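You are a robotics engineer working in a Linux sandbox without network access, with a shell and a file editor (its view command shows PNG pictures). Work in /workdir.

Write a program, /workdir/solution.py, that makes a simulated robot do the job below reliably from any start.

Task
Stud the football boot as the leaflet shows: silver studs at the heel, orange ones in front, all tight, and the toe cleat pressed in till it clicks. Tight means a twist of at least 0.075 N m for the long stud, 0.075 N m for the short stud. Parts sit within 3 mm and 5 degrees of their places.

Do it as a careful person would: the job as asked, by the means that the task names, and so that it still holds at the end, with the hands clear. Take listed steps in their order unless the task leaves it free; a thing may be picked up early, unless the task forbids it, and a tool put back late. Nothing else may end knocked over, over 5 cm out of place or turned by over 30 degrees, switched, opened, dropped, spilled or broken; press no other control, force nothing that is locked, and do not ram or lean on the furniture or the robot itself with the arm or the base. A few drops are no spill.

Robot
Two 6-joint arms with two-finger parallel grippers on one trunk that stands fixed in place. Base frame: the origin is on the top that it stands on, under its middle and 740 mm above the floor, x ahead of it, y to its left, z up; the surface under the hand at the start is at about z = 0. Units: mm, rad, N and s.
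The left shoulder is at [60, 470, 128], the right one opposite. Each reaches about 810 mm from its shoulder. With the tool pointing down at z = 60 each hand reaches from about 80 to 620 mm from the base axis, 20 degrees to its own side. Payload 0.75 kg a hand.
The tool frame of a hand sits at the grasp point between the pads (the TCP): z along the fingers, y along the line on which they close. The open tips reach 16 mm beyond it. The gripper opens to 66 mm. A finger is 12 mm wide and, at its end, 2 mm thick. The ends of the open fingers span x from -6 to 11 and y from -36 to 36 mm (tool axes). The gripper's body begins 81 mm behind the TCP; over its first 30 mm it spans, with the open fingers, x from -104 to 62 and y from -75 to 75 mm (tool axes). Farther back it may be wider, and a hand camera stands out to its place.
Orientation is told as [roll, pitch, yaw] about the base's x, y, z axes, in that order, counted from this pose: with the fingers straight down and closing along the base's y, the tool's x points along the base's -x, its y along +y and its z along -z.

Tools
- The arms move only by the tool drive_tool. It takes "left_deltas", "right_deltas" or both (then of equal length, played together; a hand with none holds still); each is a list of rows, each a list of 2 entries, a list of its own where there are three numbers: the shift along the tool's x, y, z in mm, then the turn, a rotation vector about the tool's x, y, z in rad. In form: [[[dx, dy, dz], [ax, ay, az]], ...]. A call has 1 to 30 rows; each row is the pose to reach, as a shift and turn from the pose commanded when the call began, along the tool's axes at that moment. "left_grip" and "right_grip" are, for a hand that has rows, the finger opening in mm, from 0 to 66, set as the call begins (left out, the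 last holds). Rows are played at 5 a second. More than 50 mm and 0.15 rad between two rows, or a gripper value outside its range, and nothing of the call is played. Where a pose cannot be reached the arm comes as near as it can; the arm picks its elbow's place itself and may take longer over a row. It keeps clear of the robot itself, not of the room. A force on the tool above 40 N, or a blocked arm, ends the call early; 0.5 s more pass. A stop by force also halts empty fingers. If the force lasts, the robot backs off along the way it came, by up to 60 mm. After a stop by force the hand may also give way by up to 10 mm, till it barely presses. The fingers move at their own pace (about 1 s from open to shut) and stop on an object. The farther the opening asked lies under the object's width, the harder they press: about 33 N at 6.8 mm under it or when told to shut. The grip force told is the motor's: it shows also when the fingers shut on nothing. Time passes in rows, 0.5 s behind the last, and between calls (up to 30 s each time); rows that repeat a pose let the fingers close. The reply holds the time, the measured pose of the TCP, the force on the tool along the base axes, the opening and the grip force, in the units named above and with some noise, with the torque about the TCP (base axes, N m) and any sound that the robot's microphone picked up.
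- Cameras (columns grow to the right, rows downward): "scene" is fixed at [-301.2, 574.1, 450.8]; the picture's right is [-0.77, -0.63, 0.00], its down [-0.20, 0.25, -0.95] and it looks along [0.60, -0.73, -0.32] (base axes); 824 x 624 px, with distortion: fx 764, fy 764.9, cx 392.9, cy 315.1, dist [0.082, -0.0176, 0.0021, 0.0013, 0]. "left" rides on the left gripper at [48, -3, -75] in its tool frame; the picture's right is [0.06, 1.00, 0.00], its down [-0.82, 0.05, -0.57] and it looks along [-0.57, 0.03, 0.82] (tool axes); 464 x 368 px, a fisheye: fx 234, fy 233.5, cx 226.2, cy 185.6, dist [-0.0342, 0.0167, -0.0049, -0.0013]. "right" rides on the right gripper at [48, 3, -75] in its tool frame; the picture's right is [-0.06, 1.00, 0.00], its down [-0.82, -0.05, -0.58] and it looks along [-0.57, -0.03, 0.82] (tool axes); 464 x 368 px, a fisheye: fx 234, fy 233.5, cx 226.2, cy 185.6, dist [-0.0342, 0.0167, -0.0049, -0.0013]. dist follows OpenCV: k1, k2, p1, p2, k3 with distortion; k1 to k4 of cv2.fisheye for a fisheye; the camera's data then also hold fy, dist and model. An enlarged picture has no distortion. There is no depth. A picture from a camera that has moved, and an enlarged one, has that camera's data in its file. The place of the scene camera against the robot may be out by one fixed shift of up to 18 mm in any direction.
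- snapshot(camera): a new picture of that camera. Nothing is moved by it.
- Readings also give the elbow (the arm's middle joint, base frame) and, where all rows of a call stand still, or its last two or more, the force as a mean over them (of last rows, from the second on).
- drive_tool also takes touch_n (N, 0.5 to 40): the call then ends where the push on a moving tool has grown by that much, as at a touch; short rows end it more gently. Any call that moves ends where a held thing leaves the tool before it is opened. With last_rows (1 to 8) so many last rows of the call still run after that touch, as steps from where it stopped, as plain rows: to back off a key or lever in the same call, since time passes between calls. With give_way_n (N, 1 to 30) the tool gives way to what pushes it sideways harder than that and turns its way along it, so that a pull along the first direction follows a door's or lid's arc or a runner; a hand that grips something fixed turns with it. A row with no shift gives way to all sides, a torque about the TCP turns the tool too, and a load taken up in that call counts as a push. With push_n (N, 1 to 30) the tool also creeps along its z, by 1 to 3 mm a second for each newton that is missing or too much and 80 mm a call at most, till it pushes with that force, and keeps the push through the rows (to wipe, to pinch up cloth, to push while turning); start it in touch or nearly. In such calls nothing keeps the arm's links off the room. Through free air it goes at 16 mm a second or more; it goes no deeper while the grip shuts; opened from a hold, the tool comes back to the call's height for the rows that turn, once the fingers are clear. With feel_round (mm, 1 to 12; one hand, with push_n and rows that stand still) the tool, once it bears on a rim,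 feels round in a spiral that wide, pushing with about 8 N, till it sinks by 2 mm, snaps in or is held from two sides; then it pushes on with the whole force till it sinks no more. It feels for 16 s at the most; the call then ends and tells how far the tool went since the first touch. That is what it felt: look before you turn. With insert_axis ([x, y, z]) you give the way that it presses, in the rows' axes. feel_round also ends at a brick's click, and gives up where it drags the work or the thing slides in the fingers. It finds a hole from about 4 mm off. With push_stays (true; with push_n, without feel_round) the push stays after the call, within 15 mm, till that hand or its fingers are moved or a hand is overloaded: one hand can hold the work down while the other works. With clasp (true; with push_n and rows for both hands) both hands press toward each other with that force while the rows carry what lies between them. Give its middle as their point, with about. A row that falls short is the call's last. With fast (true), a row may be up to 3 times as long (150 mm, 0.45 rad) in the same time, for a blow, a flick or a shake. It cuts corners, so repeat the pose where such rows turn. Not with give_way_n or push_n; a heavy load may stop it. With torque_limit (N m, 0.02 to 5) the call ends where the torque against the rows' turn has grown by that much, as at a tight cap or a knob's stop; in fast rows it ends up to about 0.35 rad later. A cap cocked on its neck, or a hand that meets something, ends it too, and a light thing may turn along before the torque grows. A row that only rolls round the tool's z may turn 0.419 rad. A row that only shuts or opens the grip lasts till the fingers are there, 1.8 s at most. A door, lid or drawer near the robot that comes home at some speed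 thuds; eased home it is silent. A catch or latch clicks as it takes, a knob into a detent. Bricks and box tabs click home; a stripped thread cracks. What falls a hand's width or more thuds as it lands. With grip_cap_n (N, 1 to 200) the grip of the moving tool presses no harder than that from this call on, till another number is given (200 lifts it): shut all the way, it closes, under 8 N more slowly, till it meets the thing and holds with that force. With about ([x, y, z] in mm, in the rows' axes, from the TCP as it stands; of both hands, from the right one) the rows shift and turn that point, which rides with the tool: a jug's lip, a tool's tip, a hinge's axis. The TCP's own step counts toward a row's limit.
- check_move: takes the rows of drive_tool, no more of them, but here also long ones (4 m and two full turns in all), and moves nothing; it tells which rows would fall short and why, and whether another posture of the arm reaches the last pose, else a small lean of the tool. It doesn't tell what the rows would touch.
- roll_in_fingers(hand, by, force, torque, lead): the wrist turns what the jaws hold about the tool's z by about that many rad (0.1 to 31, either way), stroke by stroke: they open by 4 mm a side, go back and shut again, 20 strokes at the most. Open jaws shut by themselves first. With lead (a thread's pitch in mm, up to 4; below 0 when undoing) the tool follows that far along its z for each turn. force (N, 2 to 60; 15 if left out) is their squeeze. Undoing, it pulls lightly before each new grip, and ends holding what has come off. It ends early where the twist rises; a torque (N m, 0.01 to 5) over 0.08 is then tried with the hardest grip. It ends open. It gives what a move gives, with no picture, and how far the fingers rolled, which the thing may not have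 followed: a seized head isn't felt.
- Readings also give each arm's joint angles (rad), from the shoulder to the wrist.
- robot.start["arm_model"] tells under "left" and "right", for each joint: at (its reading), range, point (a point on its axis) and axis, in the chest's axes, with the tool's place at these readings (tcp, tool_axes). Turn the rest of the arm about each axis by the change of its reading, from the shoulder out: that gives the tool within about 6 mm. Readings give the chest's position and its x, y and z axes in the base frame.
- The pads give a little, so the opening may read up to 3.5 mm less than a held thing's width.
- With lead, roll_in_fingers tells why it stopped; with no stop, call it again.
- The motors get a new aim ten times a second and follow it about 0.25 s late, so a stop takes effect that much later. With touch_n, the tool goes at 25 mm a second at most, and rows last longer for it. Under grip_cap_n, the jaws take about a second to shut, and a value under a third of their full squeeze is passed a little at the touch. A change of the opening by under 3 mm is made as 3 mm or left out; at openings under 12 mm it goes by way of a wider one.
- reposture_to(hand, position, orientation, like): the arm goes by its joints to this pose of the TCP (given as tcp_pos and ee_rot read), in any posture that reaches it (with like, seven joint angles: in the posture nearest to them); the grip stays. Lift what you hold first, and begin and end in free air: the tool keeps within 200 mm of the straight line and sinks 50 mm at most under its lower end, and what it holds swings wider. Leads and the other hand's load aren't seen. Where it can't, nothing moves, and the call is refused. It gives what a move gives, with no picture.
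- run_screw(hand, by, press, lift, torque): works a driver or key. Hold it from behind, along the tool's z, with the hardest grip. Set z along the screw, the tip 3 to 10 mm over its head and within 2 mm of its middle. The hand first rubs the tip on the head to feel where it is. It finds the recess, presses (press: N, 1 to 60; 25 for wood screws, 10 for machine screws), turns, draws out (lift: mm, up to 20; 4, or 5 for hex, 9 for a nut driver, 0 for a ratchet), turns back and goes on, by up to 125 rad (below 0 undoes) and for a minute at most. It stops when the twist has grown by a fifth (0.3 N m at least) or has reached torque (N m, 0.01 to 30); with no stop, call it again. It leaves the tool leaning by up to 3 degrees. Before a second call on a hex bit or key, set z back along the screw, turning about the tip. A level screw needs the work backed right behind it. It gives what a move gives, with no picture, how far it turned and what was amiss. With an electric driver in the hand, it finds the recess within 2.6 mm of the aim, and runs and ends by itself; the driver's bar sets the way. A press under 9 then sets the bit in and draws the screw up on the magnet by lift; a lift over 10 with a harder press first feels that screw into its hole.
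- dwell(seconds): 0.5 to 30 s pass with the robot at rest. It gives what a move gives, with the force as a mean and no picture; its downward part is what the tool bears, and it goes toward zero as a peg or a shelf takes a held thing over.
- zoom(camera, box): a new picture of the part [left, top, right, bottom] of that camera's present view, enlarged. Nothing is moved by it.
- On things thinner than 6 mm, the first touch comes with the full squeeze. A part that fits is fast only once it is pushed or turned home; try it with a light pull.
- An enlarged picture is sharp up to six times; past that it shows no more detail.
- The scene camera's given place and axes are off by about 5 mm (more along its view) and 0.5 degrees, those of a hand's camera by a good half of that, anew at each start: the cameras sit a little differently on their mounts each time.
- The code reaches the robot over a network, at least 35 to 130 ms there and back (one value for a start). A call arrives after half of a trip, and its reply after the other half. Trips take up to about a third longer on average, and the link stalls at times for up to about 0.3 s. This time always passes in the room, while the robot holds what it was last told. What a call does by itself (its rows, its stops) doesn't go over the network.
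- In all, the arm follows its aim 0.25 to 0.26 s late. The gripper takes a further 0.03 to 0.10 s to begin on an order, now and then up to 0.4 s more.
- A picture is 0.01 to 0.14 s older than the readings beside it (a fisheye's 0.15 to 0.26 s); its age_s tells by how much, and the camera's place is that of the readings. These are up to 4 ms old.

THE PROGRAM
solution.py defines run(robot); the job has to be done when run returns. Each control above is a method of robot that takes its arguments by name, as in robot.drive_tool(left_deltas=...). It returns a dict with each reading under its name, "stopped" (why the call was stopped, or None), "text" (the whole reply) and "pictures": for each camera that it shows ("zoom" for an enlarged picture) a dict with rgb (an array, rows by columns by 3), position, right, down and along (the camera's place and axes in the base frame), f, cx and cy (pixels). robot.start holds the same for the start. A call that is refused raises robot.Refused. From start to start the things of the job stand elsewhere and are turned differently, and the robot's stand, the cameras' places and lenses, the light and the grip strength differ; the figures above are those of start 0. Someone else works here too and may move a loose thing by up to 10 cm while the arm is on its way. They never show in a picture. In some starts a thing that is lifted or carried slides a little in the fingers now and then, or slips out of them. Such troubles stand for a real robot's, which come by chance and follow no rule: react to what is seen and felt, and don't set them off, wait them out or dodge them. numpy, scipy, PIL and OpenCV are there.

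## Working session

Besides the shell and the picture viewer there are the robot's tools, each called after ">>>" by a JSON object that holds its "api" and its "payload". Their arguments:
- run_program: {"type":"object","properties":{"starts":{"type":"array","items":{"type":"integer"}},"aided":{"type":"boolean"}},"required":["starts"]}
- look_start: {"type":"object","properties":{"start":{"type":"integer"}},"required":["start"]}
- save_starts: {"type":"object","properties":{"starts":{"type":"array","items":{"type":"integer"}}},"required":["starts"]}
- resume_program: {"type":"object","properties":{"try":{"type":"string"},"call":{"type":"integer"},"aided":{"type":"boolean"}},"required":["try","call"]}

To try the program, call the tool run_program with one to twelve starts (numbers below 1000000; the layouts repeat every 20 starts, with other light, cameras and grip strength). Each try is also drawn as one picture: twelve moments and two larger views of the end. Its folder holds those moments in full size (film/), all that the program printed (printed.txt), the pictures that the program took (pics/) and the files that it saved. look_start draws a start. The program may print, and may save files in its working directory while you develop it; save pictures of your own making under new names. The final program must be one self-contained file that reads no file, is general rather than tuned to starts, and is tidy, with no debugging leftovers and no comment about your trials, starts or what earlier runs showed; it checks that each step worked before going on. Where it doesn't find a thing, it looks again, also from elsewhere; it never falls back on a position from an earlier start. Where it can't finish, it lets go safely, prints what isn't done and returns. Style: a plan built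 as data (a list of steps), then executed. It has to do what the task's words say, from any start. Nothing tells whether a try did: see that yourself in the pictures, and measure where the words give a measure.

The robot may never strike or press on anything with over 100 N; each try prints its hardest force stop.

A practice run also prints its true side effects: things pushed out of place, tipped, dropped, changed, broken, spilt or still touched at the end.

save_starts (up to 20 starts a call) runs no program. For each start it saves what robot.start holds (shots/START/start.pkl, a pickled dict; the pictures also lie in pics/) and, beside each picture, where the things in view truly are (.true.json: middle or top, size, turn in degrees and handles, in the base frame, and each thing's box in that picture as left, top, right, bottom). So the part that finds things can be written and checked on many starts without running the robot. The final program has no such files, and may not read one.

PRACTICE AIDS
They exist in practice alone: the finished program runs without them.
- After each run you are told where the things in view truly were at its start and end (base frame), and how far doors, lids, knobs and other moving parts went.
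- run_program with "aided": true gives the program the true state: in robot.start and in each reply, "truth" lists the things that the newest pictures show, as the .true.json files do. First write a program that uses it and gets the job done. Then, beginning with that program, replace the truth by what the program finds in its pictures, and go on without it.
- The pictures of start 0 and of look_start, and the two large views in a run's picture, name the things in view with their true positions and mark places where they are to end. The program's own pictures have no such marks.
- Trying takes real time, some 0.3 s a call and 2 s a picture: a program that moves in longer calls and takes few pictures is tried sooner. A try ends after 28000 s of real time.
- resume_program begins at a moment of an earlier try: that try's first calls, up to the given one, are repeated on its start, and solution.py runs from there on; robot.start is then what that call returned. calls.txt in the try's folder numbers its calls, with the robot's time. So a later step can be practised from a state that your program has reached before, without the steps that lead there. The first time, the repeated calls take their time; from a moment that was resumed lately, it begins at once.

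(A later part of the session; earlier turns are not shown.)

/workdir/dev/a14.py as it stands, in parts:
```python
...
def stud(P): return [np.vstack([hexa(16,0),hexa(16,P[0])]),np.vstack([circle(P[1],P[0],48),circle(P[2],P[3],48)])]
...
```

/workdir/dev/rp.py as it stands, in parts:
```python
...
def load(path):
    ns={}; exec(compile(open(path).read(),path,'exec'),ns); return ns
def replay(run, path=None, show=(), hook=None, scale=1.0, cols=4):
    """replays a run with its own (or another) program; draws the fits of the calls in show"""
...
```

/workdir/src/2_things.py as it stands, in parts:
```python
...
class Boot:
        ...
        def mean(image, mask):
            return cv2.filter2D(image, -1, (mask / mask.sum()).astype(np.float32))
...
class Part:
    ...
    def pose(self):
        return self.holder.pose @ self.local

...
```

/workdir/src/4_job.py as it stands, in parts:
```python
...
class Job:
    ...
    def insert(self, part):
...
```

```bash
cd /workdir && cat src/4_job.py
```

```text
# ----------------------------------------------------------------- the job

CLEAR = 215.0
LEANS = np.radians([0, 8, -8, 15, -15, 22, 28, -22, 33, -28, 38])
VIEWS = [(0, 0, 0.0), (0, 80, 0.5), (0, -80, -0.5), (-90, 0, 0.0), (80, 0, 0.0), (-60, 0, -1.0), (-60, 0, 1.0)]
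REST = 5.0
PITCH = 0.8
FLAT = np.pi / 3
ROLL_END = 2.93
TORQUE = 0.13
PUSH = 26.0


def grasp(yaw, lean):
    """The tool's pose in a part's frame, with the pads on its flats."""
    beyond = (3 - 5 * abs(np.sin(lean))) / np.cos(lean)
    return turn(0, 0, yaw) @ shift(0, 0, 4.5) @ DOWN @ turn(0, lean, 0) @ shift(-PAD_MIDDLE, 0, beyond - TIP[2])


def up(height, pose):
    return shift(0, 0, height) @ pose


def upright(pose):
    return shift(*pose[:3, 3]) @ turn(0, 0, heading(pose))


class Job:
    def __init__(self, robot):
        self.world = World(robot)
        self.boot, self.kit = self.world.things

    # Getting about

    @staticmethod
    def raised(hand, pose):
        return hand.drawn_in(up(max(CLEAR - apply(pose, TIP)[2], 0), pose))

    def rise(self, hand):
        if apply(hand.pose, TIP)[2] < CLEAR - 10:
            path = hand.line(hand.drawn_in(up(22, hand.pose)), 8.0)
            hand.follow(path + hand.line(self.raised(hand, hand.pose), 40.0, path[-1]))

    def swing(self, hand, pose, **options):
        """Go over everything to the clear height above a pose."""
        self.rise(hand)
        end = hand.posture(self.raised(hand, pose), 0.03)
        if end is None:
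            raise Setback("a place is out of reach")
        path = []
        for q in np.linspace(hand.q, end, int(np.abs(end - hand.q).max() / 0.11) + 2)[1:]:
            lifted = hand.joints_for(self.raised(hand, hand.arm.forward(q + hand.offset)), q)
            path.append(q if lifted is None else lifted)
        hand.follow(path, **options)

    def park(self, hand):
        place = shift(330, 450 * np.sign(hand.shoulder[1]), 270) @ DOWN
        if np.linalg.norm(hand.miss(place)) > 60:
            self.swing(hand, place)

    def travel(self, hand, pose, **options):
        self.park(self.world.left if hand is self.world.right else self.world.right)
        self.swing(hand, pose, **options)

    def nearest(self, place):
        return min(self.world.hands, key=lambda hand: np.linalg.norm(hand.shoulder - place))

    # Looking

    def look(self, hand, thing):
        """Bring a thing's place up to date; the step is planned anew if it has moved."""
        world, before, picture = self.world, thing.pose, hand.picture()
        if not world.track(hand, thing, picture):
            world.loosen(thing, 6, 0.04)
            if not (world.track(hand, thing, picture) or world.find(hand, thing, picture)):
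                thing.state = UNKNOWN
                raise Setback(f"the {thing.name} is not where it was")
        if np.linalg.norm(thing.pose[:3, 3] - before[:3, 3]) > 25:
            raise Setback(f"the {thing.name} has moved")

    def examine(self, hand, part, spread, least=0.6):
        """Measure a part in an enlarged picture; False if it isn't seen there."""
        picture = hand.picture(apply(inverse(hand.pose) @ part.pose, [0, 0, 8]))
        local, share = self.world.measure(hand, part, picture, spread)
        if share >= least:
            part.local = local if part.holder is hand else upright(local)
        return share >= least

    def check_hold(self, hand, part):
        """Make sure that the part is between the fingers, and measure how it sits there."""
        axes = block_diag(part.local[:3, :3], part.local[:3, :3])
        if hand.gap < part.width - 4.5:
            part.holder, part.state = None, UNKNOWN
            raise Setback(f"the {part.name} is not between the fingers")
        if not self.examine(hand, part, axes.T @ spread_of(1.5, 0.4, 1.5, 0.01, 0.06, 0.01) @ axes):
            raise Setback(f"the {part.name} is not seen well between the fingers")

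    def off_seat(self, part, seat):
        """How far a part is beside its seat, and how far above it."""
        place = (inverse(self.boot.pose @ seat) @ part.pose)[:3, 3]
        return np.linalg.norm(place[:2]), place[2]

    # Choosing hands and holds

    def strain(self, hand, pose, part, thing):
        """How awkward it is to work at a pose: infinite where it can't be done."""
        if hand.stretch(up(25, pose)) > REACH:
            return np.inf
        q = hand.posture(pose)
        clearance = -1 if q is None else self.world.clearance(pose, part)
        if clearance < 5 or hand.posture(self.raised(hand, pose), 0.06) is None:
            return np.inf
        looking_away = pose[:2, 0] @ unit(thing.focus(hand.side)[:2] - pose[:2, 3])
        return max(25 - clearance, 0) ** 2 / 300 + 0.03 * abs(q[5]) + 0.1 * (1 + looking_away)

    def best_turn(self, hand, part, seat, hold):
        """The least awkward of the turns in which a part, held like that, fits its seat."""
        seats = [seat @ turn(0, 0, angle) for angle in part.shape.turns]
        costs = [self.strain(hand, self.boot.pose @ each @ up(REST, hold), part, self.boot) for each in seats]
        return min(costs), seats[int(np.argmin(costs))]

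    def route(self, part, seat):
        """The hand, hold and grip width with which a part is best carried to a seat, or None."""
        least, best = np.inf, None
        for lean in LEANS:
            leaning = 1.5 * max(lean, -1.6 * lean)
            for hand in self.world.hands if leaning < least else ():
                for width, yaws in part.shape.grips.items():
                    holds = [grasp(yaw, lean) for yaw in yaws]
                    costs = [self.strain(hand, part.pose @ hold, part, part.holder) for hold in holds]
                    cost, hold = leaning + min(costs) + width / 100, holds[int(np.argmin(costs))]
                    if cost < least:
                        cost += self.best_turn(hand, part, seat, hold)[0]
                    if cost < least:
                        least, best = cost, (hand, hold, width)
        return best

    def stopovers(self, part):
        """Places on the boot where a part can wait for the other hand, the nearest first."""
        if part.shape is CLEAT:
            places = [shift(x, 0, SOLE) @ turn(0, 0, yaw) for x in (-45, -20) for yaw in (0, np.pi / 2)]
        else:
            places = [seat for seat in HEEL_SEATS + FRONT_SEATS if all(seat is not other.seat for other in self.world.parts)]
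        return sorted(places, key=lambda place: np.linalg.norm((self.boot.pose @ place - part.pose)[:3, 3]))

    # Carrying

    def fetch(self, part, hand, hold, width):
        thing = part.holder
        self.travel(hand, part.pose @ hold, grip=width + 14)
        self.look(hand, thing)
        for height in (90, 24):
            if apply(hand.pose, TIP)[2] > part.pose[2, 3] + height + 15:
                hand.move(hand.drawn_in(up(height, part.pose @ hold)), 30.0)
                self.look(hand, thing)
        if not self.examine(hand, part, spread_of(3, 3, 1, 0.01, 0.01, 0.05)):
            raise Setback(f"the {part.name} is not where it was")
        hand.settle(part.pose @ hold, 1.2)
        if self.examine(hand, part, spread_of(1.5, 1.5, 1, 0.005, 0.005, 0.03)):
            hand.settle(part.pose @ hold, 0.9)
        hand.grip(max(width - 11, 0), 4)
        if abs(hand.gap - width + 1) > 2.5:
            raise Setback(f"the {part.name} is not gripped by its flats")
        part.holder, part.local, part.width = hand, inverse(hold), width
        self.rise(hand)
        self.check_hold(hand, part)

    def enter(self, part, seat):
        """Lower the held part's shank into the mouth of a seat. Gives the seat, turned as suits the arm."""
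        hand = part.holder
        cost, seat = self.best_turn(hand, part, seat, inverse(part.local))
        if cost == np.inf:
            raise Setback(f"the {part.name}'s seat is out of reach")

        def over(height):
            return self.boot.pose @ seat @ up(height, inverse(part.local))
        self.travel(hand, over(0))
        self.look(hand, self.boot)
        hand.move(hand.drawn_in(over(26)))
        self.check_hold(hand, part)
        self.look(hand, self.boot)
        for _ in range(3):
            hand.settle(over(part.shape.depth + 3), 0.6)
            self.look(hand, self.boot)
            if self.off_seat(part, seat)[0] < 0.8:
                break
        hand.move(over(part.shape.depth - 3), 2.0, free=False)
        self.look(hand, self.boot)
        self.check_hold(hand, part)
        beside, above = self.off_seat(part, seat)
        if beside > 1.8 or above > REST + 1.3:
            raise Setback(f"the {part.name} has not gone into its seat")
        return seat

    def release(self, part, local):
        hand = part.holder
        hand.grip(part.width + 12)
        part.holder, part.local = self.boot, local
        self.rise(hand)

    def push(self, hand, rows=14):
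        """Press straight into the boot; True if it clicked."""
        hand.send([STILL] * rows, push_n=PUSH, insert_axis=(-hand.pose[:3, :3].T @ self.boot.pose[:3, 2]).tolist())
        self.world.loosen(self.boot, 2, 0.01)
        return "click" in hand.reply["text"]

    # Working from above

    def overhead(self, hand, part, lean, roll):
        """The tool around a part on the boot, leaning toward the shoulder, on the flats nearest to a wrist roll."""
        centre = apply(part.pose, [0, 0, 5])
        sideways = np.cross([0, 0, 1], unit((hand.shoulder - centre) * [1, 1, 0]))
        pose = shift(*centre) @ turn(*lean * sideways) @ shift(*-centre) @ part.pose @ shift(0, 0, 2) @ DOWN @ shift(*-TIP)
        q = hand.posture(pose, -0.2)
        if q is None or hand.stretch(up(12, pose)) > REACH + 3:
            return None
        return pose @ turn(0, 0, np.round((roll - q[5]) / FLAT) * FLAT)

    def stand_over(self, part, roll, **options):
        """Bring the nearer hand over a part on the boot. Gives the hand and a function for its working pose."""
        hand = self.nearest(part.pose[:3, 3])
        leans = np.radians(np.arange(0, 25))
        lean = next((lean for lean in leans if self.overhead(hand, part, lean, 0) is not None), None)
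        if lean is None:
            raise Setback(f"the {part.name} is out of reach")

        def goal():
            poses = (self.overhead(hand, part, each, hand.q[5]) for each in lean + leans[:6])
            return next((pose for pose in poses if pose is not None), hand.pose)
        self.travel(hand, self.overhead(hand, part, lean, roll), **options)
        self.look(hand, self.boot)
        hand.move(hand.drawn_in(up(22, goal())))
        self.look(hand, self.boot)
        if not self.examine(hand, part, spread_of(2, 2, 1.5, 0.02, 0.02, 0.12)):
            raise Setback(f"the {part.name} does not stand in its seat")
        return hand, goal

    def stroke(self, hand, stud, to, rate, grip):
        """Grip a stud, turn it, let go and roll back. Gives the angle, and whether the torque stopped it."""
        start = hand.q[5]
        stopped = hand.roll(to, rate, 3, PITCH * (to - start) / (2 * np.pi), grip=grip, torque_limit=TORQUE)
        angle, gripped = hand.q[5] - start, 13.5 < hand.gap < 17.5
        stud.local = stud.local @ shift(0, 0, -PITCH * angle / (2 * np.pi)) @ turn(0, 0, -angle)
        back = FLAT * min(5 if not stopped else 1, int((hand.q[5] + ROLL_END) / FLAT))
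        hand.roll(hand.q[5] - back, grip=26)
        if not gripped or (stopped and "torque" not in stopped):
            raise Setback(stopped or f"the {stud.name} is not gripped by its flats")
        if not self.examine(hand, stud, spread_of(1, 1, 0.7, 0.01, 0.01, 0.1)):
            raise Setback(f"the {stud.name} does not stand in its seat")
        return angle, bool(stopped)

    # The steps

    def calibrate(self, hand):
        if not hand.calibrate():
            hand.move(hand.drawn_in(shift(-15, 35 * np.sign(hand.shoulder[1])) @ hand.pose @ turn(0, 0, 0.5)), grip=66)
            raise Setback(f"the {hand.name}'s fingertips are not seen well")
        hand.state = KNOWN

    def locate(self, thing):
        hand = self.world.right if self.world.held(self.world.right) else self.world.left
        for dx, dy, swerve in VIEWS:
            target = thing.focus(hand.side) + [dx, dy, 0]
            toward = target - hand.shoulder
            height = max(target[2] + 120, 260)
            self.travel(hand, shift(*target[:2], height) @ turn(0, 0, np.arctan2(toward[1], toward[0]) + swerve)
                        @ shift(-0.3 * (height - target[2])) @ DOWN)
            if self.world.find(hand, thing, hand.picture()):
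                return
        raise Setback(f"the {thing.name} is not found")

    def insert(self, part):
        if part.seat is None:
            free = [seat for seat in part.seats if all(seat is not other.seat for other in self.world.parts)]
            shoulder = self.nearest(part.pose[:3, 3]).shoulder
            part.seat = max(free, key=lambda seat: np.linalg.norm((self.boot.pose @ seat)[:3, 3] - shoulder))
        target = part.seat
        if part.holder not in self.world.hands:
            ways = ((seat, self.route(part, seat)) for seat in [part.seat] + self.stopovers(part))
            target, way = next((each for each in ways if each[1]), (None, None))
            if way is None:
                raise Setback(f"no way is found to carry the {part.name}")
            self.fetch(part, *way)
        hand = part.holder
        seat = self.enter(part, target)
        if target is not part.seat:
            self.release(part, seat @ shift(0, 0, REST))
        elif part.shape is CLEAT:
            clicked = self.push(hand)
            self.release(part, seat @ shift(0, 0, 0 if clicked else 2))
            part.state = FAST if clicked else STANDING
        else:
            self.release(part, seat @ shift(0, 0, REST))
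            part.state = STANDING

    def screw(self, stud):
        hand, goal = self.stand_over(stud, ROLL_END - 5 * FLAT, grip=28)
        to_go = self.off_seat(stud, stud.seat)[1] / PITCH * 2 * np.pi
        firm = False
        for _ in range(16):
            hand.settle(goal(), 0.9)
            if firm:
                angle, stopped = self.stroke(hand, stud, min(hand.q[5] + 0.6, ROLL_END), 0.03, 5)
            else:
                angle, stopped = self.stroke(hand, stud, ROLL_END, 0.41 if to_go > 11 else 0.21, 10)
            if firm and stopped:
                break
            to_go, firm = to_go - angle, stopped
        else:
            raise Setback(f"the {stud.name} does not get tight")
        self.world.loosen(self.boot, 1.5, 0.01)
        self.rise(hand)
        stud.local, stud.state = stud.seat @ turn(0, 0, heading(stud.local)), FAST

    def press(self, cleat):
        raise Setback("not yet")

    def inspect(self, part):
        hand, _ = self.stand_over(part, 0.0, grip=40)
        beside, above = self.off_seat(part, part.seat)
        if beside > 2 or above > 1.3:
            part.state = STANDING
            raise Setback(f"the {part.name} is not home")
        part.state = CHECKED

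    def recover(self):
        """Let go of whatever isn't being carried, and get clear."""
        for hand in self.world.hands:
            if not self.world.held(hand) and hand.gap < 24:
                hand.grip(28)
            self.rise(hand)
        for thing in self.world.things:
            self.world.loosen(thing, 3, 0.02)

    def finish(self):
        for hand in self.world.hands:
            self.park(hand)


# ----------------------------------------------------------------- the plan

class Step(NamedTuple):
    verb: str
    subject: object
    due_when: str


def make_plan(world):
    *studs, cleat = world.parts
    plan = [Step("calibrate", hand, UNKNOWN) for hand in world.hands]
    plan += [Step("locate", thing, UNKNOWN) for thing in world.things]
    for stud in studs:
        plan += [Step("insert", stud, LOOSE), Step("screw", stud, STANDING)]
    plan += [Step("insert", cleat, LOOSE), Step("press", cleat, STANDING)]
    return plan + [Step("inspect", part, FAST) for part in world.parts]


def run(robot):
    job = Job(robot)
    plan = make_plan(job.world)
    setbacks = dict.fromkeys(plan, 0)
    while step := next((step for step in plan if step.subject.state == step.due_when and setbacks[step] < 3), None):
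        try:
            getattr(job, step.verb)(step.subject)
        except (Setback, robot.Refused) as reason:
            print(f"{step.verb} {step.subject.name}: {reason}")
            setbacks[step] += 1
            job.recover()
    job.finish()
    for part in job.world.parts:
        if part.state != CHECKED:
            print(f"Not done: a {part.name} is {part.state}.")
```

```bash
cd /workdir && ls dev runs | head -100 && cat dev/h2.py dev/mk.sh dev/lg.sh dev/rp.py dev/b3.py dev/b4.py
```

```text
dev:
a1.py
a10.py
a11.py
a12.py
a13.py
a14.py
a2.py
a3.py
a4.py
a5.py
a6.py
a7.py
a8.py
a9.py
b1.py
b2.py
b3.py
b4.py
base.py
c1.py
c2.py
cam.py
core.py
core2.py
det.py
e1.py
e2.py
e3.py
e4.py
e5.py
e6.py
e7.py
e8.py
h2.py
harness.py
kin.py
layouts.json
lg.sh
mk.sh
mont.py
replay.py
rp.py
t1.py
zm.py

runs:
002_start1
004_start9
005_start9
006_start1
006_start3
007_start7
008_start16
008_start3
008_start4
009_start0
010_start0
010_start1
010_start2
010_start3
010_start4
010_start5
011_start0
012_start0
013_start0
014_start4
015_start0
016_start0
017_start0
018_start0
018_start1
018_start13
018_start18


# ================= dev harness
import pickle, traceback, time as _time
np.set_printoptions(precision=2, suppress=True, linewidth=220)
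class Rec:
    def __init__(s, robot):
        s.robot = robot; s.start = robot.start; s.Refused = robot.Refused; s.log = [("start", {}, robot.start)]; s.extra = []
    def __getattr__(s, name):
        f = getattr(s.robot, name)
        def g(**kw):
            try: r = f(**kw)
            except s.Refused as e:
                s.log.append((name, kw, {"refused": str(e)})); P("REFUSED", name, e); raise
            s.log.append((name, kw, r))
            w = words(r)
            if name == "drive_tool" and (r.get("stopped") or w): P("   drive:", w.replace("; the commanded pose is now the measured one", "")[:200])
            return r
        return g
    def save(s):
        def slim(r):
            r = dict(r)
            if "pictures" in r: r["pictures"] = {k: {**v, "rgb": cv2.imencode(".png", np.asarray(v["rgb"]))[1] if False else None} for k, v in r["pictures"].items()}
            return r
        pickle.dump(([s.log[0]] + [(n, k, slim(r)) for n, k, r in s.log[1:]], s.extra), open("log.pkl", "wb"))
def words(r):
    keep = [l for l in r.get("text", "").split("\n") if l.strip() and not l.startswith(("left_", "right_", "chest", "time_s", "left joints", "right joints", "truth", "stops so far"))]
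    return " | ".join(keep)
REC = None; LOG = []
def P(*a):
    t = next((r["time_s"] for _, _, r in REC.log[::-1] if "time_s" in r), 0) if REC else 0
    line = "%4d %6.1f " % (len(REC.log) - 1 if REC else 0, t) + " ".join(("%.2f" % x) if isinstance(x, float) else str(x) for x in a)
    LOG.append(line)
def truth(name):
    for _, _, r in REC.log[::-1]:
        if r.get("truth"): return [t for t in r["truth"] if name in t["name"]]
    return []
def wrapm(cls, name, after=None, before=None):
    f = getattr(cls, name)
    def g(s, *a, **k):
        if before: before(s, *a, **k)
        r = f(s, *a, **k)
        if after: after(s, r, *a, **k)
        return r
    setattr(cls, name, g)
_fit = Picture.match
def _match(s, model, T, spread, bloom=0.7):
    r = _fit(s, model, T, spread, bloom); s.last = (T, r); return r
Picture.match = _match
def _xyz(T): return np.r_[T[:3, 3], np.degrees(heading(T)), np.degrees(np.arccos(min(1, abs(T[2, 2]))))]
wrapm(World, "track", lambda s, r, hand, thing, pic, *a, **k: P("   track", hand.side[0], thing.name, r, "share", float(pic.last[1].share()), "n", len(pic.last[1].met), "step", pic.last[1].step[:3], "pose", _xyz(thing.pose)))
wrapm(World, "find", lambda s, r, hand, thing, pic, *a, **k: P("   find", hand.side[0], thing.name, r, "pose", _xyz(thing.pose)))
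def _meas(s, r, hand, part, pic, *a, **k):
    tr = [t for t in truth("") if ("stud" in t["name"] or "cleat" in t["name"]) and t["size"][0] < 50 and np.linalg.norm(np.array(t["centre"]) - part.pose[:3, 3]) < 25]
    P("   measure", part.name, "share", float(r[1]), "step", pic.last[1].step * [1, 1, 1, 57.3, 57.3, 57.3], "local", _xyz(r[0]), "in tool", (inverse(hand.pose) @ part.holder.pose @ r[0])[:3, 3], [(t["centre"], t["yaw"], t["tilt"]) for t in tr])
wrapm(World, "measure", _meas)
def _st(h): return ("q7", float(h.q[5]), "F", h.reply[h.side + "_wrist_force"], "T", h.reply[h.side + "_wrist_torque"], "gap", h.gap, h.reply[h.side + "_gripper_force"])
wrapm(Hand, "settle", lambda s, r, goal, *a, **k: P("   settle", s.side[0], s.miss(goal)))
wrapm(Hand, "grip", lambda s, r, *a, **k: P("   grip", a, *_st(s)))
wrapm(Hand, "roll", lambda s, r, *a, **k: P("   roll", np.array(a), *_st(s), "tip", apply(s.pose, TIP)))
wrapm(Hand, "calibrate", lambda s, r: P("   calibrate", s.side, r, s.mount[:3, 3]))
wrapm(Job, "route", lambda s, r, part, *a, **k: P("   route", part.name, r and (r[0].side, _xyz(r[1]), r[2])))
for _n in ("insert", "screw", "fetch", "enter", "press", "inspect", "locate", "recover", "seek"):
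    if hasattr(Job, _n): wrapm(Job, _n, before=lambda s, *a, _n=_n, **k: P(_n.upper(), *[getattr(x, "name", getattr(x, "side", "")) for x in a]))
wrapm(Job, "off_seat", lambda s, r, *a: P("   off_seat", np.array(r)))
wrapm(Job, "push", lambda s, r, h, *a: P("   push", r, *_st(h)))
_si = Setback.__init__
def _sinit(s, *a): _si(s, *a); P("!! SETBACK", *a)
Setback.__init__ = _sinit
_main = globals().get("run")
def run(robot):
    global REC
    REC = Rec(robot); t0 = _time.time()
    try: globals().get("main", _main)(REC)
    except Exception: P(traceback.format_exc()); print(traceback.format_exc()[-600:])
    P("END real", _time.time() - t0)
    open("log.txt", "w").write("\n".join(LOG) + "\n")
    print(LOG[-1])
    REC.save()
#!/bin/bash
cd /workdir && cat src/*.py dev/h2.py $@ > solution.py && python -c "import solution"
#!/bin/bash
# lg.sh RUN FROM TO [width]
awk -v a=$2 -v b=$3 '$1>=a && $1<=b' /workdir/runs/$1/log.txt | grep -v "drive: stops so far: [0-9]*, the hardest at [0-9]* N$" | sed 's/  */ /g; s/\[ /[/g; s/ \]/]/g' | cut -c1-${4:-200}
import pickle, sys, glob, numpy as np, cv2
sys.path.insert(0,'/workdir/dev')
from replay import overlay, sheet
class Done(BaseException): pass
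class Fake:
    class Refused(Exception): pass
    def __init__(s, run):
        s.run=run; s.log,_=pickle.load(open(f'/workdir/runs/{run}/log.pkl','rb')); s.start=s.log[0][2]; s.i=0
        fs=sorted((f for f in glob.glob(f'/workdir/runs/{run}/pics/*.png')),key=lambda f:int(f.split('/')[-1].split('_')[0]))
        idx=[i for i,(n,k,r) in enumerate(s.log) if i and r.get('pictures')]
        s.files=dict(zip(idx,fs[len(fs)-len(idx):]))
    def reply(s,i):
        r=dict(s.log[i][2])
        if 'refused' in r: raise s.Refused(r['refused'])
        if r.get('pictures') and i:
            r['pictures']={k:{**v,'rgb':cv2.imread(s.files[i])[...,::-1]} for k,v in r['pictures'].items()}
        return r
    def __getattr__(s, name):
        def g(**kw):
            s.i+=1
            if s.i>=len(s.log): raise Done('end')
            n,k,r=s.log[s.i]
            if n!=name: raise Done(f'diverged at {s.i}: {n} vs {name}')
            return s.reply(s.i)
        return g
def load(path):
    ns={}; exec(compile(open(path).read(),path,'exec'),ns); return ns
def replay(run, path=None, show=(), hook=None, scale=1.0, cols=4):
    """replays a run with its own (or another) program; draws the fits of the calls in show"""
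    ns=load(path or f'/workdir/runs/{run}/solution.py'); F=Fake(run); ims={}
    P=ns['Picture']; i0=P.__init__; m0=P.match; f0=P.fit
    def init(self,d):
        i0(self,d); self.i=F.i
        if F.i in show: ims[F.i]=overlay(ns,self,None,None,scale,str(F.i))
    def fit(self,model,T,*a,**k):
        r=f0(self,model,T,*a,**k)
        if self.i in show: ims[self.i]=overlay(ns,self,T,r,scale,'%d %.2f'%(self.i,r.share()))
        return r
    def match(self,model,T,*a,**k):
        r=m0(self,model,T,*a,**k)
        if self.i in show: ims[self.i]=overlay(ns,self,T,r,scale,'%d %.2f'%(self.i,r.share()))
        return r
    P.__init__=init; P.match=match; P.fit=fit
    ns['REC']=ns['Rec'](F)
    if hook: hook(ns,F)
    if show:
        g0=ns['Rec'].__getattr__
        def ga(s,name):
            if F.i>=max(show): raise Done('shown')
            return g0(s,name)
        ns['Rec'].__getattr__=ga
    try: ns.get('main',ns['_main'])(ns['REC'])
    except Done as e: print(e)
    finally:
        if ims: sheet([ims[k] for k in sorted(ims)],cols)
    return ns
if __name__=='__main__':
    run=sys.argv[1]; show=[int(x) for x in sys.argv[2].split(',')]
    ns=replay(run, sys.argv[3] if len(sys.argv)>3 and sys.argv[3]!='-' else None, show, scale=float(sys.argv[4]) if len(sys.argv)>4 else 1.0)
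import sys,json,time,pickle; sys.path.insert(0,'/workdir/dev')
import numpy as np,glob
ns={}; exec(compile(''.join(open(f).read() for f in sorted(glob.glob('/workdir/src/*.py'))),'all','exec'),ns); globals().update(ns)
np.set_printoptions(precision=2,suppress=True,linewidth=200)
L=json.load(open('/workdir/dev/layouts.json')); L['10'][2]=[275,-25,10]
class R: pass
for k in (sys.argv[1:] or L):
    b,by,kp,ky=L[k]
    r=R(); r.start=pickle.load(open(f'/workdir/shots/{k}/start.pkl','rb'))
    job=Job(r); w=job.world
    job.boot.pose=shift(b[0],b[1],163)@turn(0,0,np.radians(by)); job.kit.pose=shift(kp[0],kp[1],0)@turn(0,0,np.radians(ky))
    w.found={job.boot,job.kit}
    for h in w.hands: h.calibrated=True
    job.survey(); out=[]; t=time.time()
    for p in w.parts:
        way=job.route(p,p.seat)
        if way is None: out.append('NONE'); 
        else:
            h,hold,width=way; c,seat=job.best_seat(h,p,p.seat,hold)
            lean=np.degrees(np.arcsin(hold[2,0]))
            out.append('%s%+3.0f w%2.0f c%2.0f/%2.0f q%+.1f/%+.1f'%(h.side[0],-lean,width,w.clearance(p.pose@hold,p),w.clearance(job.boot.pose@seat@up(5,hold),p),h.posture(p.pose@hold)[5],h.posture(job.boot.pose@seat@up(5,hold))[5]))
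        p.holder,p.local=job.boot,p.seat
    print(k.rjust(2),' | '.join(out),'%.1fs'%(time.time()-t))
import sys,pickle,glob; sys.path.insert(0,'/workdir/dev')
import numpy as np
ns={}; exec(compile(''.join(open(f).read() for f in sorted(glob.glob('/workdir/src/*.py'))),'all','exec'),ns); globals().update(ns)
np.set_printoptions(precision=2,suppress=True,linewidth=200)
class R: pass
def extract(run):
    log,_=pickle.load(open(f'/workdir/runs/{run}/log.pkl','rb'))
    r=R(); r.start=log[0][2]; H={s:Hand(r,s) for s in('left','right')}
    C={s:H[s].aim for s in H}; out=[]
    for i,(n,k,rep) in enumerate(log[1:],1):
        if 'left_tcp_pos' not in rep or n in('snapshot','zoom'): continue
        for s,h in H.items():
            q0=h.q.copy(); h.note(rep)
            rows=k.get(s+'_deltas')
            if rows is None and n=='drive_tool': continue
            if n!='drive_tool' or rep['stopped'] or 'push_n' in k:
                C[s]=h.arm.forward(h.q); continue
            qs=[h.arm.solve(C[s],q0)]
            for row in rows: qs.append(h.arm.solve(C[s]@pose_of(np.ravel(row)),qs[-1] if qs[-1] is not None else q0))
            C[s]=C[s]@pose_of(np.ravel(rows[-1]))
            if any(q is None for q in qs): continue
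            out.append((i,s,q0,h.q.copy(),np.array(qs),h,rep[s+'_gripper_force']))
    return out
if __name__=='__main__':
    import matplotlib; matplotlib.use('Agg'); import matplotlib.pyplot as plt
```

```bash
cd /workdir && python3 -c "
import json
d=json.load(open('dev/layouts.json'))
print(type(d))
for k,v in (d.items() if isinstance(d,dict) else enumerate(d)):
    print(k, json.dumps(v)[:260])
"
```

```text
<class 'dict'>
0 [[220.0, 5.0, 85.0], -65.0, [225.0, 25.0, 10.0], 0.0]
1 [[305.0, -25.0, 85.0], -90.0, [325.0, -25.0, 10.0], 0.0]
2 [[259.0, 72.0, 85.0], -95.0, [274.0, 27.0, 10.0], 1.0]
3 [[212.0, -1.0, 85.0], -112.0, [225.0, -25.0, 10.0], 0.0]
4 [[223.0, 3.0, 85.0], -77.0, [225.0, -25.0, 10.0], 0.0]
5 [[194.0, 45.0, 85.0], 85.0, [221.0, 11.0, 10.0], 2.0]
6 [[258.0, -71.0, 85.0], 14.0, [275.0, -25.0, 10.0], 0.0]
7 [[307.0, -52.0, 85.0], 18.0, [325.0, 25.0, 10.0], 0.0]
8 [[302.0, 0.0, 85.0], -13.0, [325.0, -25.0, 10.0], 0.0]
9 [[258.0, -26.0, 85.0], -7.0, [275.0, 75.0, 10.0], 0.0]
10 [[268.0, -46.0, 85.0], 52.0, [0, 0, 0], 0]
11 [[224.0, -97.0, 83.0], -179.0, [274.0, -24.0, 10.0], 1.0]
12 [[302.0, 94.0, 85.0], -141.0, [325.0, 75.0, 10.0], 0.0]
13 [[277.0, 84.0, 85.0], 9.0, [275.0, -25.0, 10.0], 0.0]
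14 [[258.0, 37.0, 85.0], -5.0, [275.0, -25.0, 10.0], 0.0]
15 [[222.0, 35.0, 85.0], -13.0, [225.0, -25.0, 10.0], 0.0]
16 [[219.0, 7.0, 85.0], 46.0, [225.0, -25.0, 10.0], 0.0]
17 [[249.0, -11.0, 83.0], -171.0, [275.0, -25.0, 10.0], 0.0]
18 [[233.0, -57.0, 83.0], 162.0, [275.0, -25.0, 10.0], 0.0]
19 [[240.0, 109.0, 85.0], -57.0, [274.0, 71.0, 10.0], 2.0]
```

```bash
cd /workdir && ls runs/018_start18 runs/018_start18/film | head -50; ls runs/*.png 2>/dev/null | tail; cat runs/018_start18/printed.txt | head -30
```

```text
runs/018_start18:
calls.txt
film
film.png
log.pkl
log.txt
pics
printed.txt
solution.py

runs/018_start18/film:
00_0s.png
01_41s.png
02_77s.png
03_102s.png
04_157s.png
05_230s.png
06_328s.png
07_467s.png
08_641s.png
09_751s.png
10_882s.png
11_1014s.png
calibrate left hand: the left hand's fingertips are not seen well
calibrate left hand: the left hand's fingertips are not seen well
insert silver stud: the silver stud has not gone into its seat
insert toe cleat: the toe cleat is not seen well between the fingers
insert toe cleat: the toe cleat has not gone into its seat
insert toe cleat: the toe cleat has not gone into its seat
Not done: a toe cleat is loose.
 596 1013.7 END real 974.02
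```

View /workdir/start0/pics/000_scene.png

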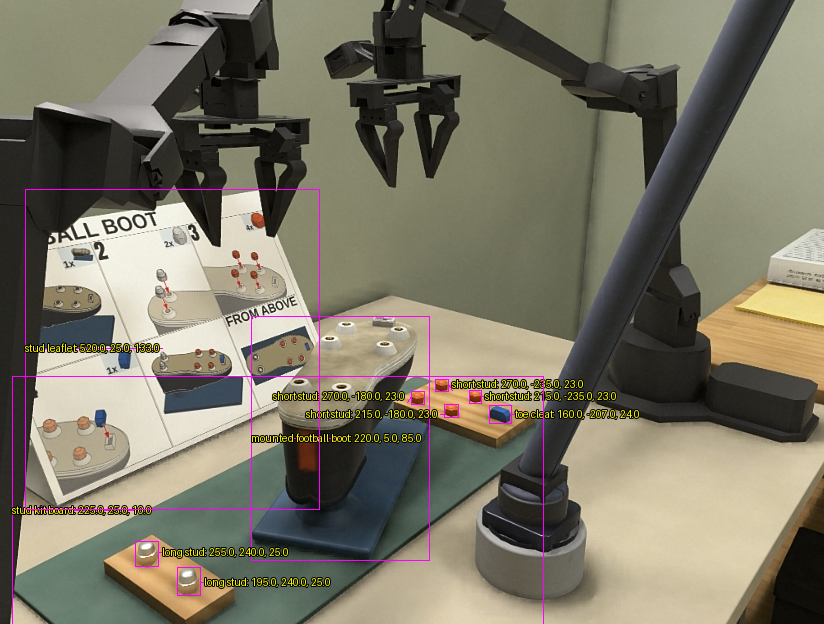

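```bash
cd /workdir && for r in 018_start18 018_start13; do echo == $r; grep -E "track . boot|INSERT|SCREW|SETBACK|ENTER" runs/$r/log.txt | sed 's/  */ /g; s/\[ /[/g; s/ \]/]/g' | awk '/track/{ $0=$0; sub(/share.*pose/,"pose"); last=$0; next} { if(last) print last; last=""; print }' | cut -c1-130 | head -70; done
```

```text
== 018_start18
 4 2.7 !! SETBACK the left hand's fingertips are not seen well
 8 5.4 !! SETBACK the left hand's fingertips are not seen well
 19 17.4 INSERT silver stud
 33 33.8 ENTER silver stud 
 51 56.0 track l boot True pose [230.91 -55.97 162.88 161.59 0.77]
 52 56.0 !! SETBACK the silver stud has not gone into its seat
 53 58.3 INSERT silver stud
 53 58.3 ENTER silver stud 
 64 67.3 track l boot True pose [231. -55.46 162.89 161.64 0.74]
 67 70.8 SCREW silver stud
 74 96.3 track r boot True pose [228.79 -55.11 163.55 161.15 0.86]
 115 186.8 INSERT silver stud
 130 217.5 ENTER silver stud 
 143 237.9 track l boot True pose [229.94 -60.7 163.36 156.88 0.66]
 146 241.4 SCREW silver stud
 152 256.3 track r boot True pose [228.79 -61.48 163.23 156.76 0.67]
 193 343.7 INSERT orange stud
 210 366.3 ENTER orange stud 
 222 380.8 track r boot True pose [231.45 -64.05 161.43 157.54 0.25]
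 225 384.3 SCREW orange stud
 230 395.4 track r boot True pose [231.14 -64.06 161.32 157.46 0.21]
 270 482.7 INSERT orange stud
 282 498.1 ENTER orange stud 
 295 516.6 track r boot True pose [224.38 -72.96 161.46 162.17 0.2]
 298 520.1 SCREW orange stud
 303 531.6 track r boot True pose [223.57 -72.66 161.41 162.22 0.19]
 339 614.6 INSERT orange stud
 352 635.1 ENTER orange stud 
 363 648.9 track r boot True pose [223.41 -71.49 161.54 162.4 0.38]
 366 652.4 SCREW orange stud
 371 661.8 track r boot True pose [223.17 -71.53 161.5 162.54 0.38]
 416 757.5 INSERT orange stud
 431 782.4 ENTER orange stud 
 450 803.1 track r boot True pose [220.09 -75.37 161.93 165.01 0.46]
 453 806.8 SCREW orange stud
 458 816.0 track r boot True pose [219.1 -75.79 161.93 165.3 0.45]
 494 898.8 INSERT toe cleat
 508 919.4 ENTER toe cleat 
 527 940.0 track r boot True pose [216.31 -78.48 161.72 167.28 0.57]
 528 940.0 !! SETBACK the toe cleat is not seen well between the fingers
 529 942.5 INSERT toe cleat
 529 942.5 ENTER toe cleat 
 540 951.0 track r boot True pose [215.27 -78.15 161.69 167.26 0.61]
 541 951.0 !! SETBACK the toe cleat has not gone into its seat
 542 953.3 INSERT toe cleat
 542 953.3 ENTER toe cleat 
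 557 966.4 track r boot True pose [214.89 -78.09 161.66 167.24 0.64]
 558 966.4 !! SETBACK the toe cleat has not gone into its seat
== 018_start13
 11 11.1 INSERT silver stud
 24 28.2 ENTER silver stud 
 36 40.0 track l boot True pose [283.65 82.3 163.1 8.76 0.6]
 39 43.6 SCREW silver stud
 43 48.4 track l boot True pose [284.06 82.19 163.09 8.57 0.55]
 94 154.0 INSERT silver stud
 107 170.5 ENTER silver stud 
 119 183.8 track l boot True pose [283.49 83.14 163.21 7.44 0.51]
 122 187.8 SCREW silver stud
 126 191.2 track l boot True pose [283.11 83.48 163.21 7.35 0.55]
 167 281.1 INSERT orange stud
 184 311.5 ENTER orange stud 
 206 335.4 track r boot True pose [279.27 84.82 162.83 6.84 0.88]
 209 339.1 SCREW orange stud
 215 359.6 track l boot True pose [277.26 87.77 162.95 5.87 0.78]
 255 452.4 INSERT orange stud
 269 476.2 ENTER orange stud 
 282 496.9 track r boot True pose [277.17 93.5 164.57 5.12 0.35]
 285 500.9 SCREW orange stud
 291 519.1 track l boot True pose [275.08 94.53 164.56 5.96 0.34]
 337 615.0 INSERT orange stud
 350 634.9 ENTER orange stud 
 368 658.0 track r boot True pose [274.29 94.79 164.52 5.54 0.36]
 371 661.6 SCREW orange stud
 377 675.2 track l boot True pose [272.84 96.05 164.2 5.63 0.35]
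 424 780.4 INSERT orange stud
 438 807.1 ENTER orange stud 
 449 818.6 track r boot True pose [273.26 96.91 164.34 5.45 0.26]
 452 822.4 SCREW orange stud
 458 840.0 track l boot True pose [272.94 97.02 164.36 5.52 0.26]
 496 930.0 INSERT toe cleat
 512 956.5 ENTER toe cleat 
 525 973.8 track r boot True pose [273.16 96.36 164.37 5.54 0.21]
 526 973.8 !! SETBACK the toe cleat has not gone into its seat
 527 976.2 INSERT toe cleat
 527 976.2 ENTER toe cleat 
 527 976.2 !! SETBACK the toe cleat's seat is out of reach
 527 976.2 INSERT toe cleat
 527 976.2 ENTER toe cleat 
 527 976.2 !! SETBACK the toe cleat's seat is out of reach
```

```bash
cd /workdir && dev/lg.sh 018_start18 225 272 210
```

```text
 225 384.3 SCREW orange stud
 228 394.0 track r boot True share 0.95 n 233 step [0.78 -0.42 0.03] pose [231.2 -64.04 161.35 157.5 0.21]
 230 395.4 track r boot True share 0.93 n 241 step [0.27 0.05 -0.09] pose [231.14 -64.06 161.32 157.46 0.21]
 231 395.4 measure orange stud share 1.00 step [0.8 -0.5 -0.25 -0.13 -0.15 0.05] local [71.58 -33.7 4.75 105.05 0.2] in tool [-0.98 -1.41 40.25] [([181.0, -5.0, 169.0], 172.0, 1)]
 231 395.4 off_seat [0.94 4.75]
 233 398.5 settle r [0.22 0.15 -1.04]
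 234 402.7 roll [2.93 0.41 3. 0.65] q7 2.92 F [-1.2, -4.9, -0.4] T [0.22, -0.06, 0.0] gap 14.80 22.70 tip [178.26 -7.32 166.28]
 235 406.7 roll [-2.31] q7 -2.30 F [1.4, 4.1, 1.4] T [-0.22, 0.04, -0.01] gap 25.70 0.00 tip [178.21 -6.03 166.76]
 236 406.7 measure orange stud share 0.99 step [-0.28 -2.02 0.25 -0.17 -0.02 -0.19] local [72.05 -31.71 4.36 174.24 0.18] in tool [-1.82 0.17 17.36] [([180.0, -6.0, 168.0], -119.0, 1)]
 237 408.1 settle r [-0.38 -0.64 0.46]
 238 412.2 roll [2.93 0.41 3. 0.67] q7 2.93 F [-1.3, -2.9, 2.1] T [0.02, -0.13, -0.01] gap 14.80 21.90 tip [176.23 -8.87 167.69]
 239 416.2 roll [-2.31] q7 -2.31 F [0.4, 2.6, 1.3] T [-0.12, 0.02, -0.04] gap 25.70 0.00 tip [176.68 -7.68 168.06]
 240 416.2 measure orange stud share 0.99 step [-3.76 -0.52 -0.22 -0.06 0.12 -3.5] local [73.82 -28.36 3.47 -129.11 0.14] in tool [-3.4 0.1 19.55] [([177.0, -9.0, 168.0], -62.0, 1)]
 241 417.6 settle r [0.28 -0.07 -0.47]
 242 421.8 roll [2.93 0.41 3. 0.66] q7 2.93 F [0.8, 0.2, -0.2] T [0.13, 0.06, 0.02] gap 14.80 21.90 tip [174.55 -10.65 165.68]
 243 425.8 roll [-2.31] q7 -2.30 F [1.1, 4.3, 2.3] T [-0.12, 0.03, 0.03] gap 26.10 0.00 tip [174.2 -9.7 165.75]
 244 425.8 measure orange stud share 0.99 step [-1.12 1.25 -0.1 0.12 0.11 -0.15] local [74.48 -26.82 2.71 -65.56 0.16] in tool [-1.88 0.05 17.99] [([176.0, -10.0, 167.0], 1.0, 1)]
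 245 427.1 settle r [0.53 0.04 0.9]
 246 431.3 roll [2.93 0.41 3. 0.67] q7 2.93 F [1.5, 5.3, 6.0] T [-0.24, 0.08, 0.02] gap 14.80 22.20 tip [173.28 -11.74 166.16]
 247 435.3 roll [-2.31] q7 -2.31 F [-0.1, -2.8, -3.0] T [0.2, -0.07, -0.03] gap 25.70 0.10 tip [172.43 -11.42 165.47]
 248 435.3 measure orange stud share 1.00 step [0.55 1.74 -0.05 0.14 -0.05 -0.25] local [75.18 -25.14 2. -5.32 0.15] in tool [-1.24 -0.08 18.43] [([175.0, -11.0, 166.0], 62.0, 1)]
 249 436.7 settle r [-0.13 0.05 0.5]
 250 440.9 roll [2.93 0.41 3. 0.67] q7 2.92 F [-0.6, -0.5, 4.0] T [-0.06, -0.04, 0.04] gap 14.80 22.00 tip [171.36 -13.69 164.97]
 251 444.9 roll [-2.32] q7 -2.31 F [-0.5, -3.0, -3.0] T [0.14, -0.09, 0.0] gap 26.10 0.00 tip [171.47 -12.47 165.26]
 252 444.9 measure orange stud share 0.99 step [2.72 0.61 0.09 -0.01 -0.12 -0.17] local [76.22 -22.55 1.42 55.27 0.13] in tool [-2.59 0.18 18.78] [([173.0, -13.0, 166.0], 122.0, 1)]
 253 446.2 settle r [0.7 -0.11 -0.42]
 254 450.4 roll [2.93 0.41 3. 0.67] q7 2.92 F [1.1, 6.1, 4.3] T [-0.17, 0.03, 0.02] gap 14.80 22.00 tip [170.06 -14.76 163.07]
 255 454.4 roll [-2.32] q7 -2.31 F [1.0, 0.7, -0.6] T [0.14, 0.02, 0.02] gap 26.10 0.00 tip [170.09 -14.12 163.25]
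 256 454.4 measure orange stud share 0.99 step [1. -0.97 -0.02 -0.14 -0.08 0.02] local [76.67 -21.23 0.73 115.33 0.16] in tool [-1.87 -0.08 17.46] [([172.0, -14.0, 165.0], -178.0, 1)]
 257 455.8 settle r [0.15 -0.62 0.88]
 258 462.6 roll [2.93 0.21 3. 0.67] q7 2.93 F [-0.7, -0.5, 1.5] T [-0.02, -0.04, 0.02] gap 14.80 21.90 tip [168.1 -16.76 163.69]
 259 466.6 roll [-2.31] q7 -2.30 F [-0.6, -1.6, -1.0] T [0.08, -0.06, -0.03] gap 25.70 0.10 tip [168.65 -15.68 164.16]
 260 466.6 measure orange stud share 0.99 step [-0.91 -2.36 -0.13 -0.07 0.08 0.4] local [77.81 -18.96 -0.06 174.9 0.1] in tool [-2.34 -0.23 19.16] [([170.0, -16.0, 164.0], -118.0, 1)]
 262 469.1 settle r [-0.56 0.44 -0.25]
 263 473.2 drive: stopped in row 15 (right hand): the torque grew by the amount asked
 263 473.2 roll [2.93 0.21 3. 0.67] q7 -0.11 F [1.0, 6.3, 3.5] T [-0.15, -0.01, -0.05] gap 15.20 22.60 tip [166.16 -16.91 162.46]
 264 475.2 roll [-1.15] q7 -1.15 F [0.5, 0.6, 0.0] T [-0.13, -0.02, -0.02] gap 26.10 0.10 tip [166.14 -16.92 162.36]
 265 475.2 measure orange stud share 1.00 step [1.79 -0.38 0.02 -0.2 0.13 2.25] local [79.27 -17.86 -0.33 51.36 0.24] in tool [-1. 0.96 17.63] [([168.0, -18.0, 164.0], 118.0, 1)]
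 266 476.5 settle r [0.35 0.14 -0.76]
 267 478.6 drive: stopped in row 6 (right hand): the torque grew by the amount asked
 267 478.6 roll [-0.6 0.03 3. 0.08] q7 -1.18 F [0.7, 4.1, 3.5] T [-0.06, -0.07, -0.16] gap 14.80 32.90 tip [165.12 -17.14 161.97]
 268 480.6 roll [-2.23] q7 -2.23 F [0.9, 4.7, 1.8] T [-0.13, 0.02, -0.02] gap 25.70 0.10 tip [165.23 -17.03 161.77]
 269 480.6 measure orange stud share 1.00 step [0.79 1.17 0.02 -0.08 -0.21 0.76] local [78.87 -16.52 -0.31 51.26 0.23] in tool [-1.26 1.07 17.02] [([168.0, -18.0, 164.0], 118.0, 1)]
 270 482.7 INSERT orange stud
 270 482.7 route orange stud ('right', array([-1.15, 1.99, 17.5 , -60. , 0.]), 16.0)
 270 482.7 FETCH orange stud right hand 
 272 487.3 track r kit board True share 0.99 n 264 step [-0.95 1.12 -0.13] pose [272.74 -22.86 0.01 0.02 0.01]
```

```bash
cd /workdir && cat > dev/d1.py <<'EOF'
import sys; sys.path.insert(0,'/workdir/dev')
import numpy as np, pickle
from rp import *
out=[]
for run in sys.argv[1:]:
    def hook(ns,F):
        J=ns['Job']; s0=J.stroke; inv=ns['inverse']; ap=ns['apply']
        def stroke(self,hand,stud,to,rate,grip):
            P0=hand.pose.copy(); S0=stud.pose.copy(); q0=hand.q.copy(); i0=F.i
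            r=s0(self,hand,stud,to,rate,grip)
            out.append(dict(run=run,i=i0,side=hand.side,name=stud.name,P0=P0,S0=S0,P1=hand.pose.copy(),S1=stud.pose.copy(),q0=q0,q1=hand.q.copy(),angle=r[0],stopped=r[1],sh=hand.shoulder,id=id(stud)))
            return r
        J.stroke=stroke
    replay(run,hook=hook)
pickle.dump(out,open('/tmp/strokes.pkl','wb'))
EOF
time python dev/d1.py 018_start0 018_start1 018_start13 018_start18 2>&1 | tail -5
cat > dev/d2.py <<'EOF'
import pickle, numpy as np, itertools
np.set_printoptions(precision=1,suppress=True,linewidth=200)
D=pickle.load(open('/tmp/strokes.pkl','rb'))
inv=np.linalg.inv
for k,g in itertools.groupby(D,key=lambda d:(d['run'],d['id'])):
    g=[d for d in g if d['angle']>5]
    c=np.array([0,0,5,1.])
    a=np.array([(inv(d['P0'])@d['S0']@c)[:3] for d in g]); b=np.array([(inv(d['P1'])@d['S1']@c)[:3] for d in g])
    mv=np.array([(d['S1']-d['S0'])[:2,3] for d in g]); d=g[0]
    r=d['S0'][:2,3]-d['sh'][:2]; dist=np.linalg.norm(r); r/=dist; t=np.array([-r[1],r[0]])
    hm=np.array([((d['P1']-d['P0'])@[0,0,13,1])[:2] for d in g])
    print(k[0][4:].ljust(8),d['side'][0],d['name'][:3],'r %.0f lean %2.0f'%(dist,np.degrees(np.arccos(-d['P0'][2,2]))),'q %.1f'%d['q0'][5],'before',a.mean(0),'after',b.mean(0),'sd',b.std(0)[:2],'moved r,t',np.array([mv.mean(0)@r,mv.mean(0)@t]),'hand',np.array([hm.mean(0)@r,hm.mean(0)@t]),'xdir',np.array([d['P0'][:2,0]@r,d['P0'][:2,0]@t]))
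EOF
python dev/d2.py
```

```text
insert silver stud: the silver stud has not gone into its seat
insert toe cleat: the toe cleat is not seen well between the fingers
insert toe cleat: the toe cleat has not gone into its seat
insert toe cleat: the toe cleat has not gone into its seat
Not done: a toe cleat is loose.
start0   l sil r 396 lean  1 q -2.3 before [-0.3 -0.  13.2] after [-0.7  0.2 13.4] sd [0.2 0.3] moved r,t [-0.1  0. ] hand [ 0.3 -0.1] xdir [ 0.6 -0.8]
start0   l sil r 391 lean  0 q -2.3 before [-0.3 -0.1 13.5] after [-0.5  0.  13.8] sd [0.3 0.3] moved r,t [-0. -0.] hand [ 0.1 -0.1] xdir [ 0.7 -0.7]
start0   r ora r 506 lean  0 q -2.7 before [-0.4 -0.2 12.8] after [-0.4 -0.2 13. ] sd [0.3 0.3] moved r,t [-0.  0.] hand [0. 0.] xdir [ 0.9 -0.5]
start0   r ora r 471 lean  0 q -2.2 before [-0.2 -0.2 13.2] after [-0.7 -0.3 13.7] sd [0.3 0.3] moved r,t [-0.2  0. ] hand [ 0.1 -0.5] xdir [ 0.6 -0.8]
start0   r ora r 462 lean  0 q -2.6 before [-0.2 -0.2 13.3] after [-0.5 -0.4 13.6] sd [0.3 0.3] moved r,t [-0.  0.] hand [ 0.1 -0.4] xdir [ 0.8 -0.5]
start0   r ora r 424 lean  0 q -2.4 before [-0.2 -0.  12.6] after [-0.9 -0.1 13.1] sd [0.3 0.3] moved r,t [-0.3  0.3] hand [ 0.1 -0.3] xdir [ 0.7 -0.7]
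start1   l sil r 484 lean  0 q -2.5 before [-0.4 -0.2 12.7] after [-0.7 -0.3 12.8] sd [0.5 0.2] moved r,t [-0.1  0.2] hand [ 0.  -0.1] xdir [ 0.8 -0.6]
start1   l sil r 460 lean  0 q -2.3 before [ 0.  -0.2 13. ] after [-0.6 -0.2 13.2] sd [0.3 0.2] moved r,t [-0.3 -0. ] hand [ 0.1 -0.5] xdir [ 0.7 -0.7]
start1   r ora r 509 lean  0 q -2.4 before [ 0.1 -0.  12.5] after [ 0.  -0.1 13.1] sd [0.4 0.4] moved r,t [-0.1  0.1] hand [-0.1 -0.1] xdir [ 0.7 -0.7]
start1   r ora r 478 lean  1 q -2.5 before [-0.1  0.  12.7] after [-0.4  0.3 13.3] sd [0.7 0.6] moved r,t [ 0.  -0.1] hand [ 0.1 -0.1] xdir [ 0.8 -0.5]
start1   r ora r 467 lean  0 q -2.3 before [-0.  -0.  12.8] after [-0.5  0.1 13.4] sd [0.4 0.3] moved r,t [-0.5  0.2] hand [-0.1  0. ] xdir [ 0.7 -0.7]
start1   r ora r 432 lean  0 q -2.3 before [-0.   0.1 13.6] after [-0.5  0.2 13.9] sd [0.4 0.2] moved r,t [-0.2  0.1] hand [ 0.3 -0.1] xdir [ 0.7 -0.7]
start13  l sil r 443 lean  1 q -2.5 before [-0.   0.2 12.7] after [-0.6  0.7 13.4] sd [0.5 0.6] moved r,t [-0.6 -0.1] hand [ 0.2 -0.1] xdir [ 0.8 -0.6]
start13  l sil r 398 lean  1 q -2.1 before [-0.1 -0.3 13.2] after [-1.2  0.6 13.9] sd [0.7 0.3] moved r,t [-1.7  0.2] hand [-0.4  0.1] xdir [ 0.6 -0.8]
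start13  l ora r 449 lean  1 q -2.8 before [ 0.1  0.3 12.8] after [-1.1  0.1 13.2] sd [0.9 0.2] moved r,t [-0.8  0.6] hand [-0.  -0.4] xdir [ 1.  -0.3]
start13  l ora r 414 lean  0 q -2.3 before [-0.4  0.1 13.1] after [-1.  -0.1 13.3] sd [0.4 0.3] moved r,t [-0.  0.] hand [ 0.3 -0.5] xdir [ 0.7 -0.7]
start13  l ora r 493 lean  0 q -2.3 before [-0.2 -0.2 12.9] after [-0.6 -0.1 13.2] sd [0.4 0.6] moved r,t [-0. -0.] hand [ 0.3 -0.2] xdir [ 0.7 -0.7]
start13  l ora r 466 lean  0 q -2.4 before [-0.1 -0.3 13.2] after [-0.1 -0.8 13.2] sd [0.3 0.4] moved r,t [0. 0.] hand [-0.4 -0.3] xdir [ 0.8 -0.6]
start18  r sil r 443 lean  1 q -2.3 before [-0.1  0.1 12.7] after [-1.   1.5 13.5] sd [0.4 0.8] moved r,t [-1.6 -0.9] hand [-0.  -0.6] xdir [ 0.7 -0.7]
start18  r sil r 471 lean  1 q -2.8 before [-0.3 -0.  13.3] after [-0.5  0.2 13.7] sd [0.3 0.6] moved r,t [-0.3 -0.1] hand [ 0.  -0.1] xdir [ 0.9 -0.3]
start18  r ora r 479 lean  0 q -2.1 before [-0.1 -0.2 13.1] after [-2.2  0.  13.4] sd [0.6 0.1] moved r,t [-2.   1.2] hand [-0.3 -0.1] xdir [ 0.6 -0.8]
start18  r ora r 459 lean  0 q -2.3 before [-0.4  0.1 13.3] after [-0.7  0.1 13.4] sd [0.2 0.3] moved r,t [-0.1  0.1] hand [ 0.1 -0.1] xdir [ 0.7 -0.7]
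start18  r ora r 403 lean  1 q -2.2 before [-0.1 -0.2 12.9] after [-1.3  0.8 13.5] sd [0.2 0.2] moved r,t [-1.4  0.3] hand [0.1 0.2] xdir [ 0.6 -0.8]
start18  r ora r 392 lean  0 q -2.4 before [-0.  -0.1 12.8] after [-0.9 -0.2 13.3] sd [0.4 0.3] moved r,t [-0.5  0. ] hand [ 0.1 -0.7] xdir [ 0.8 -0.7]
real	1m37.419s
user	1m46.790s
sys	0m0.775s
```

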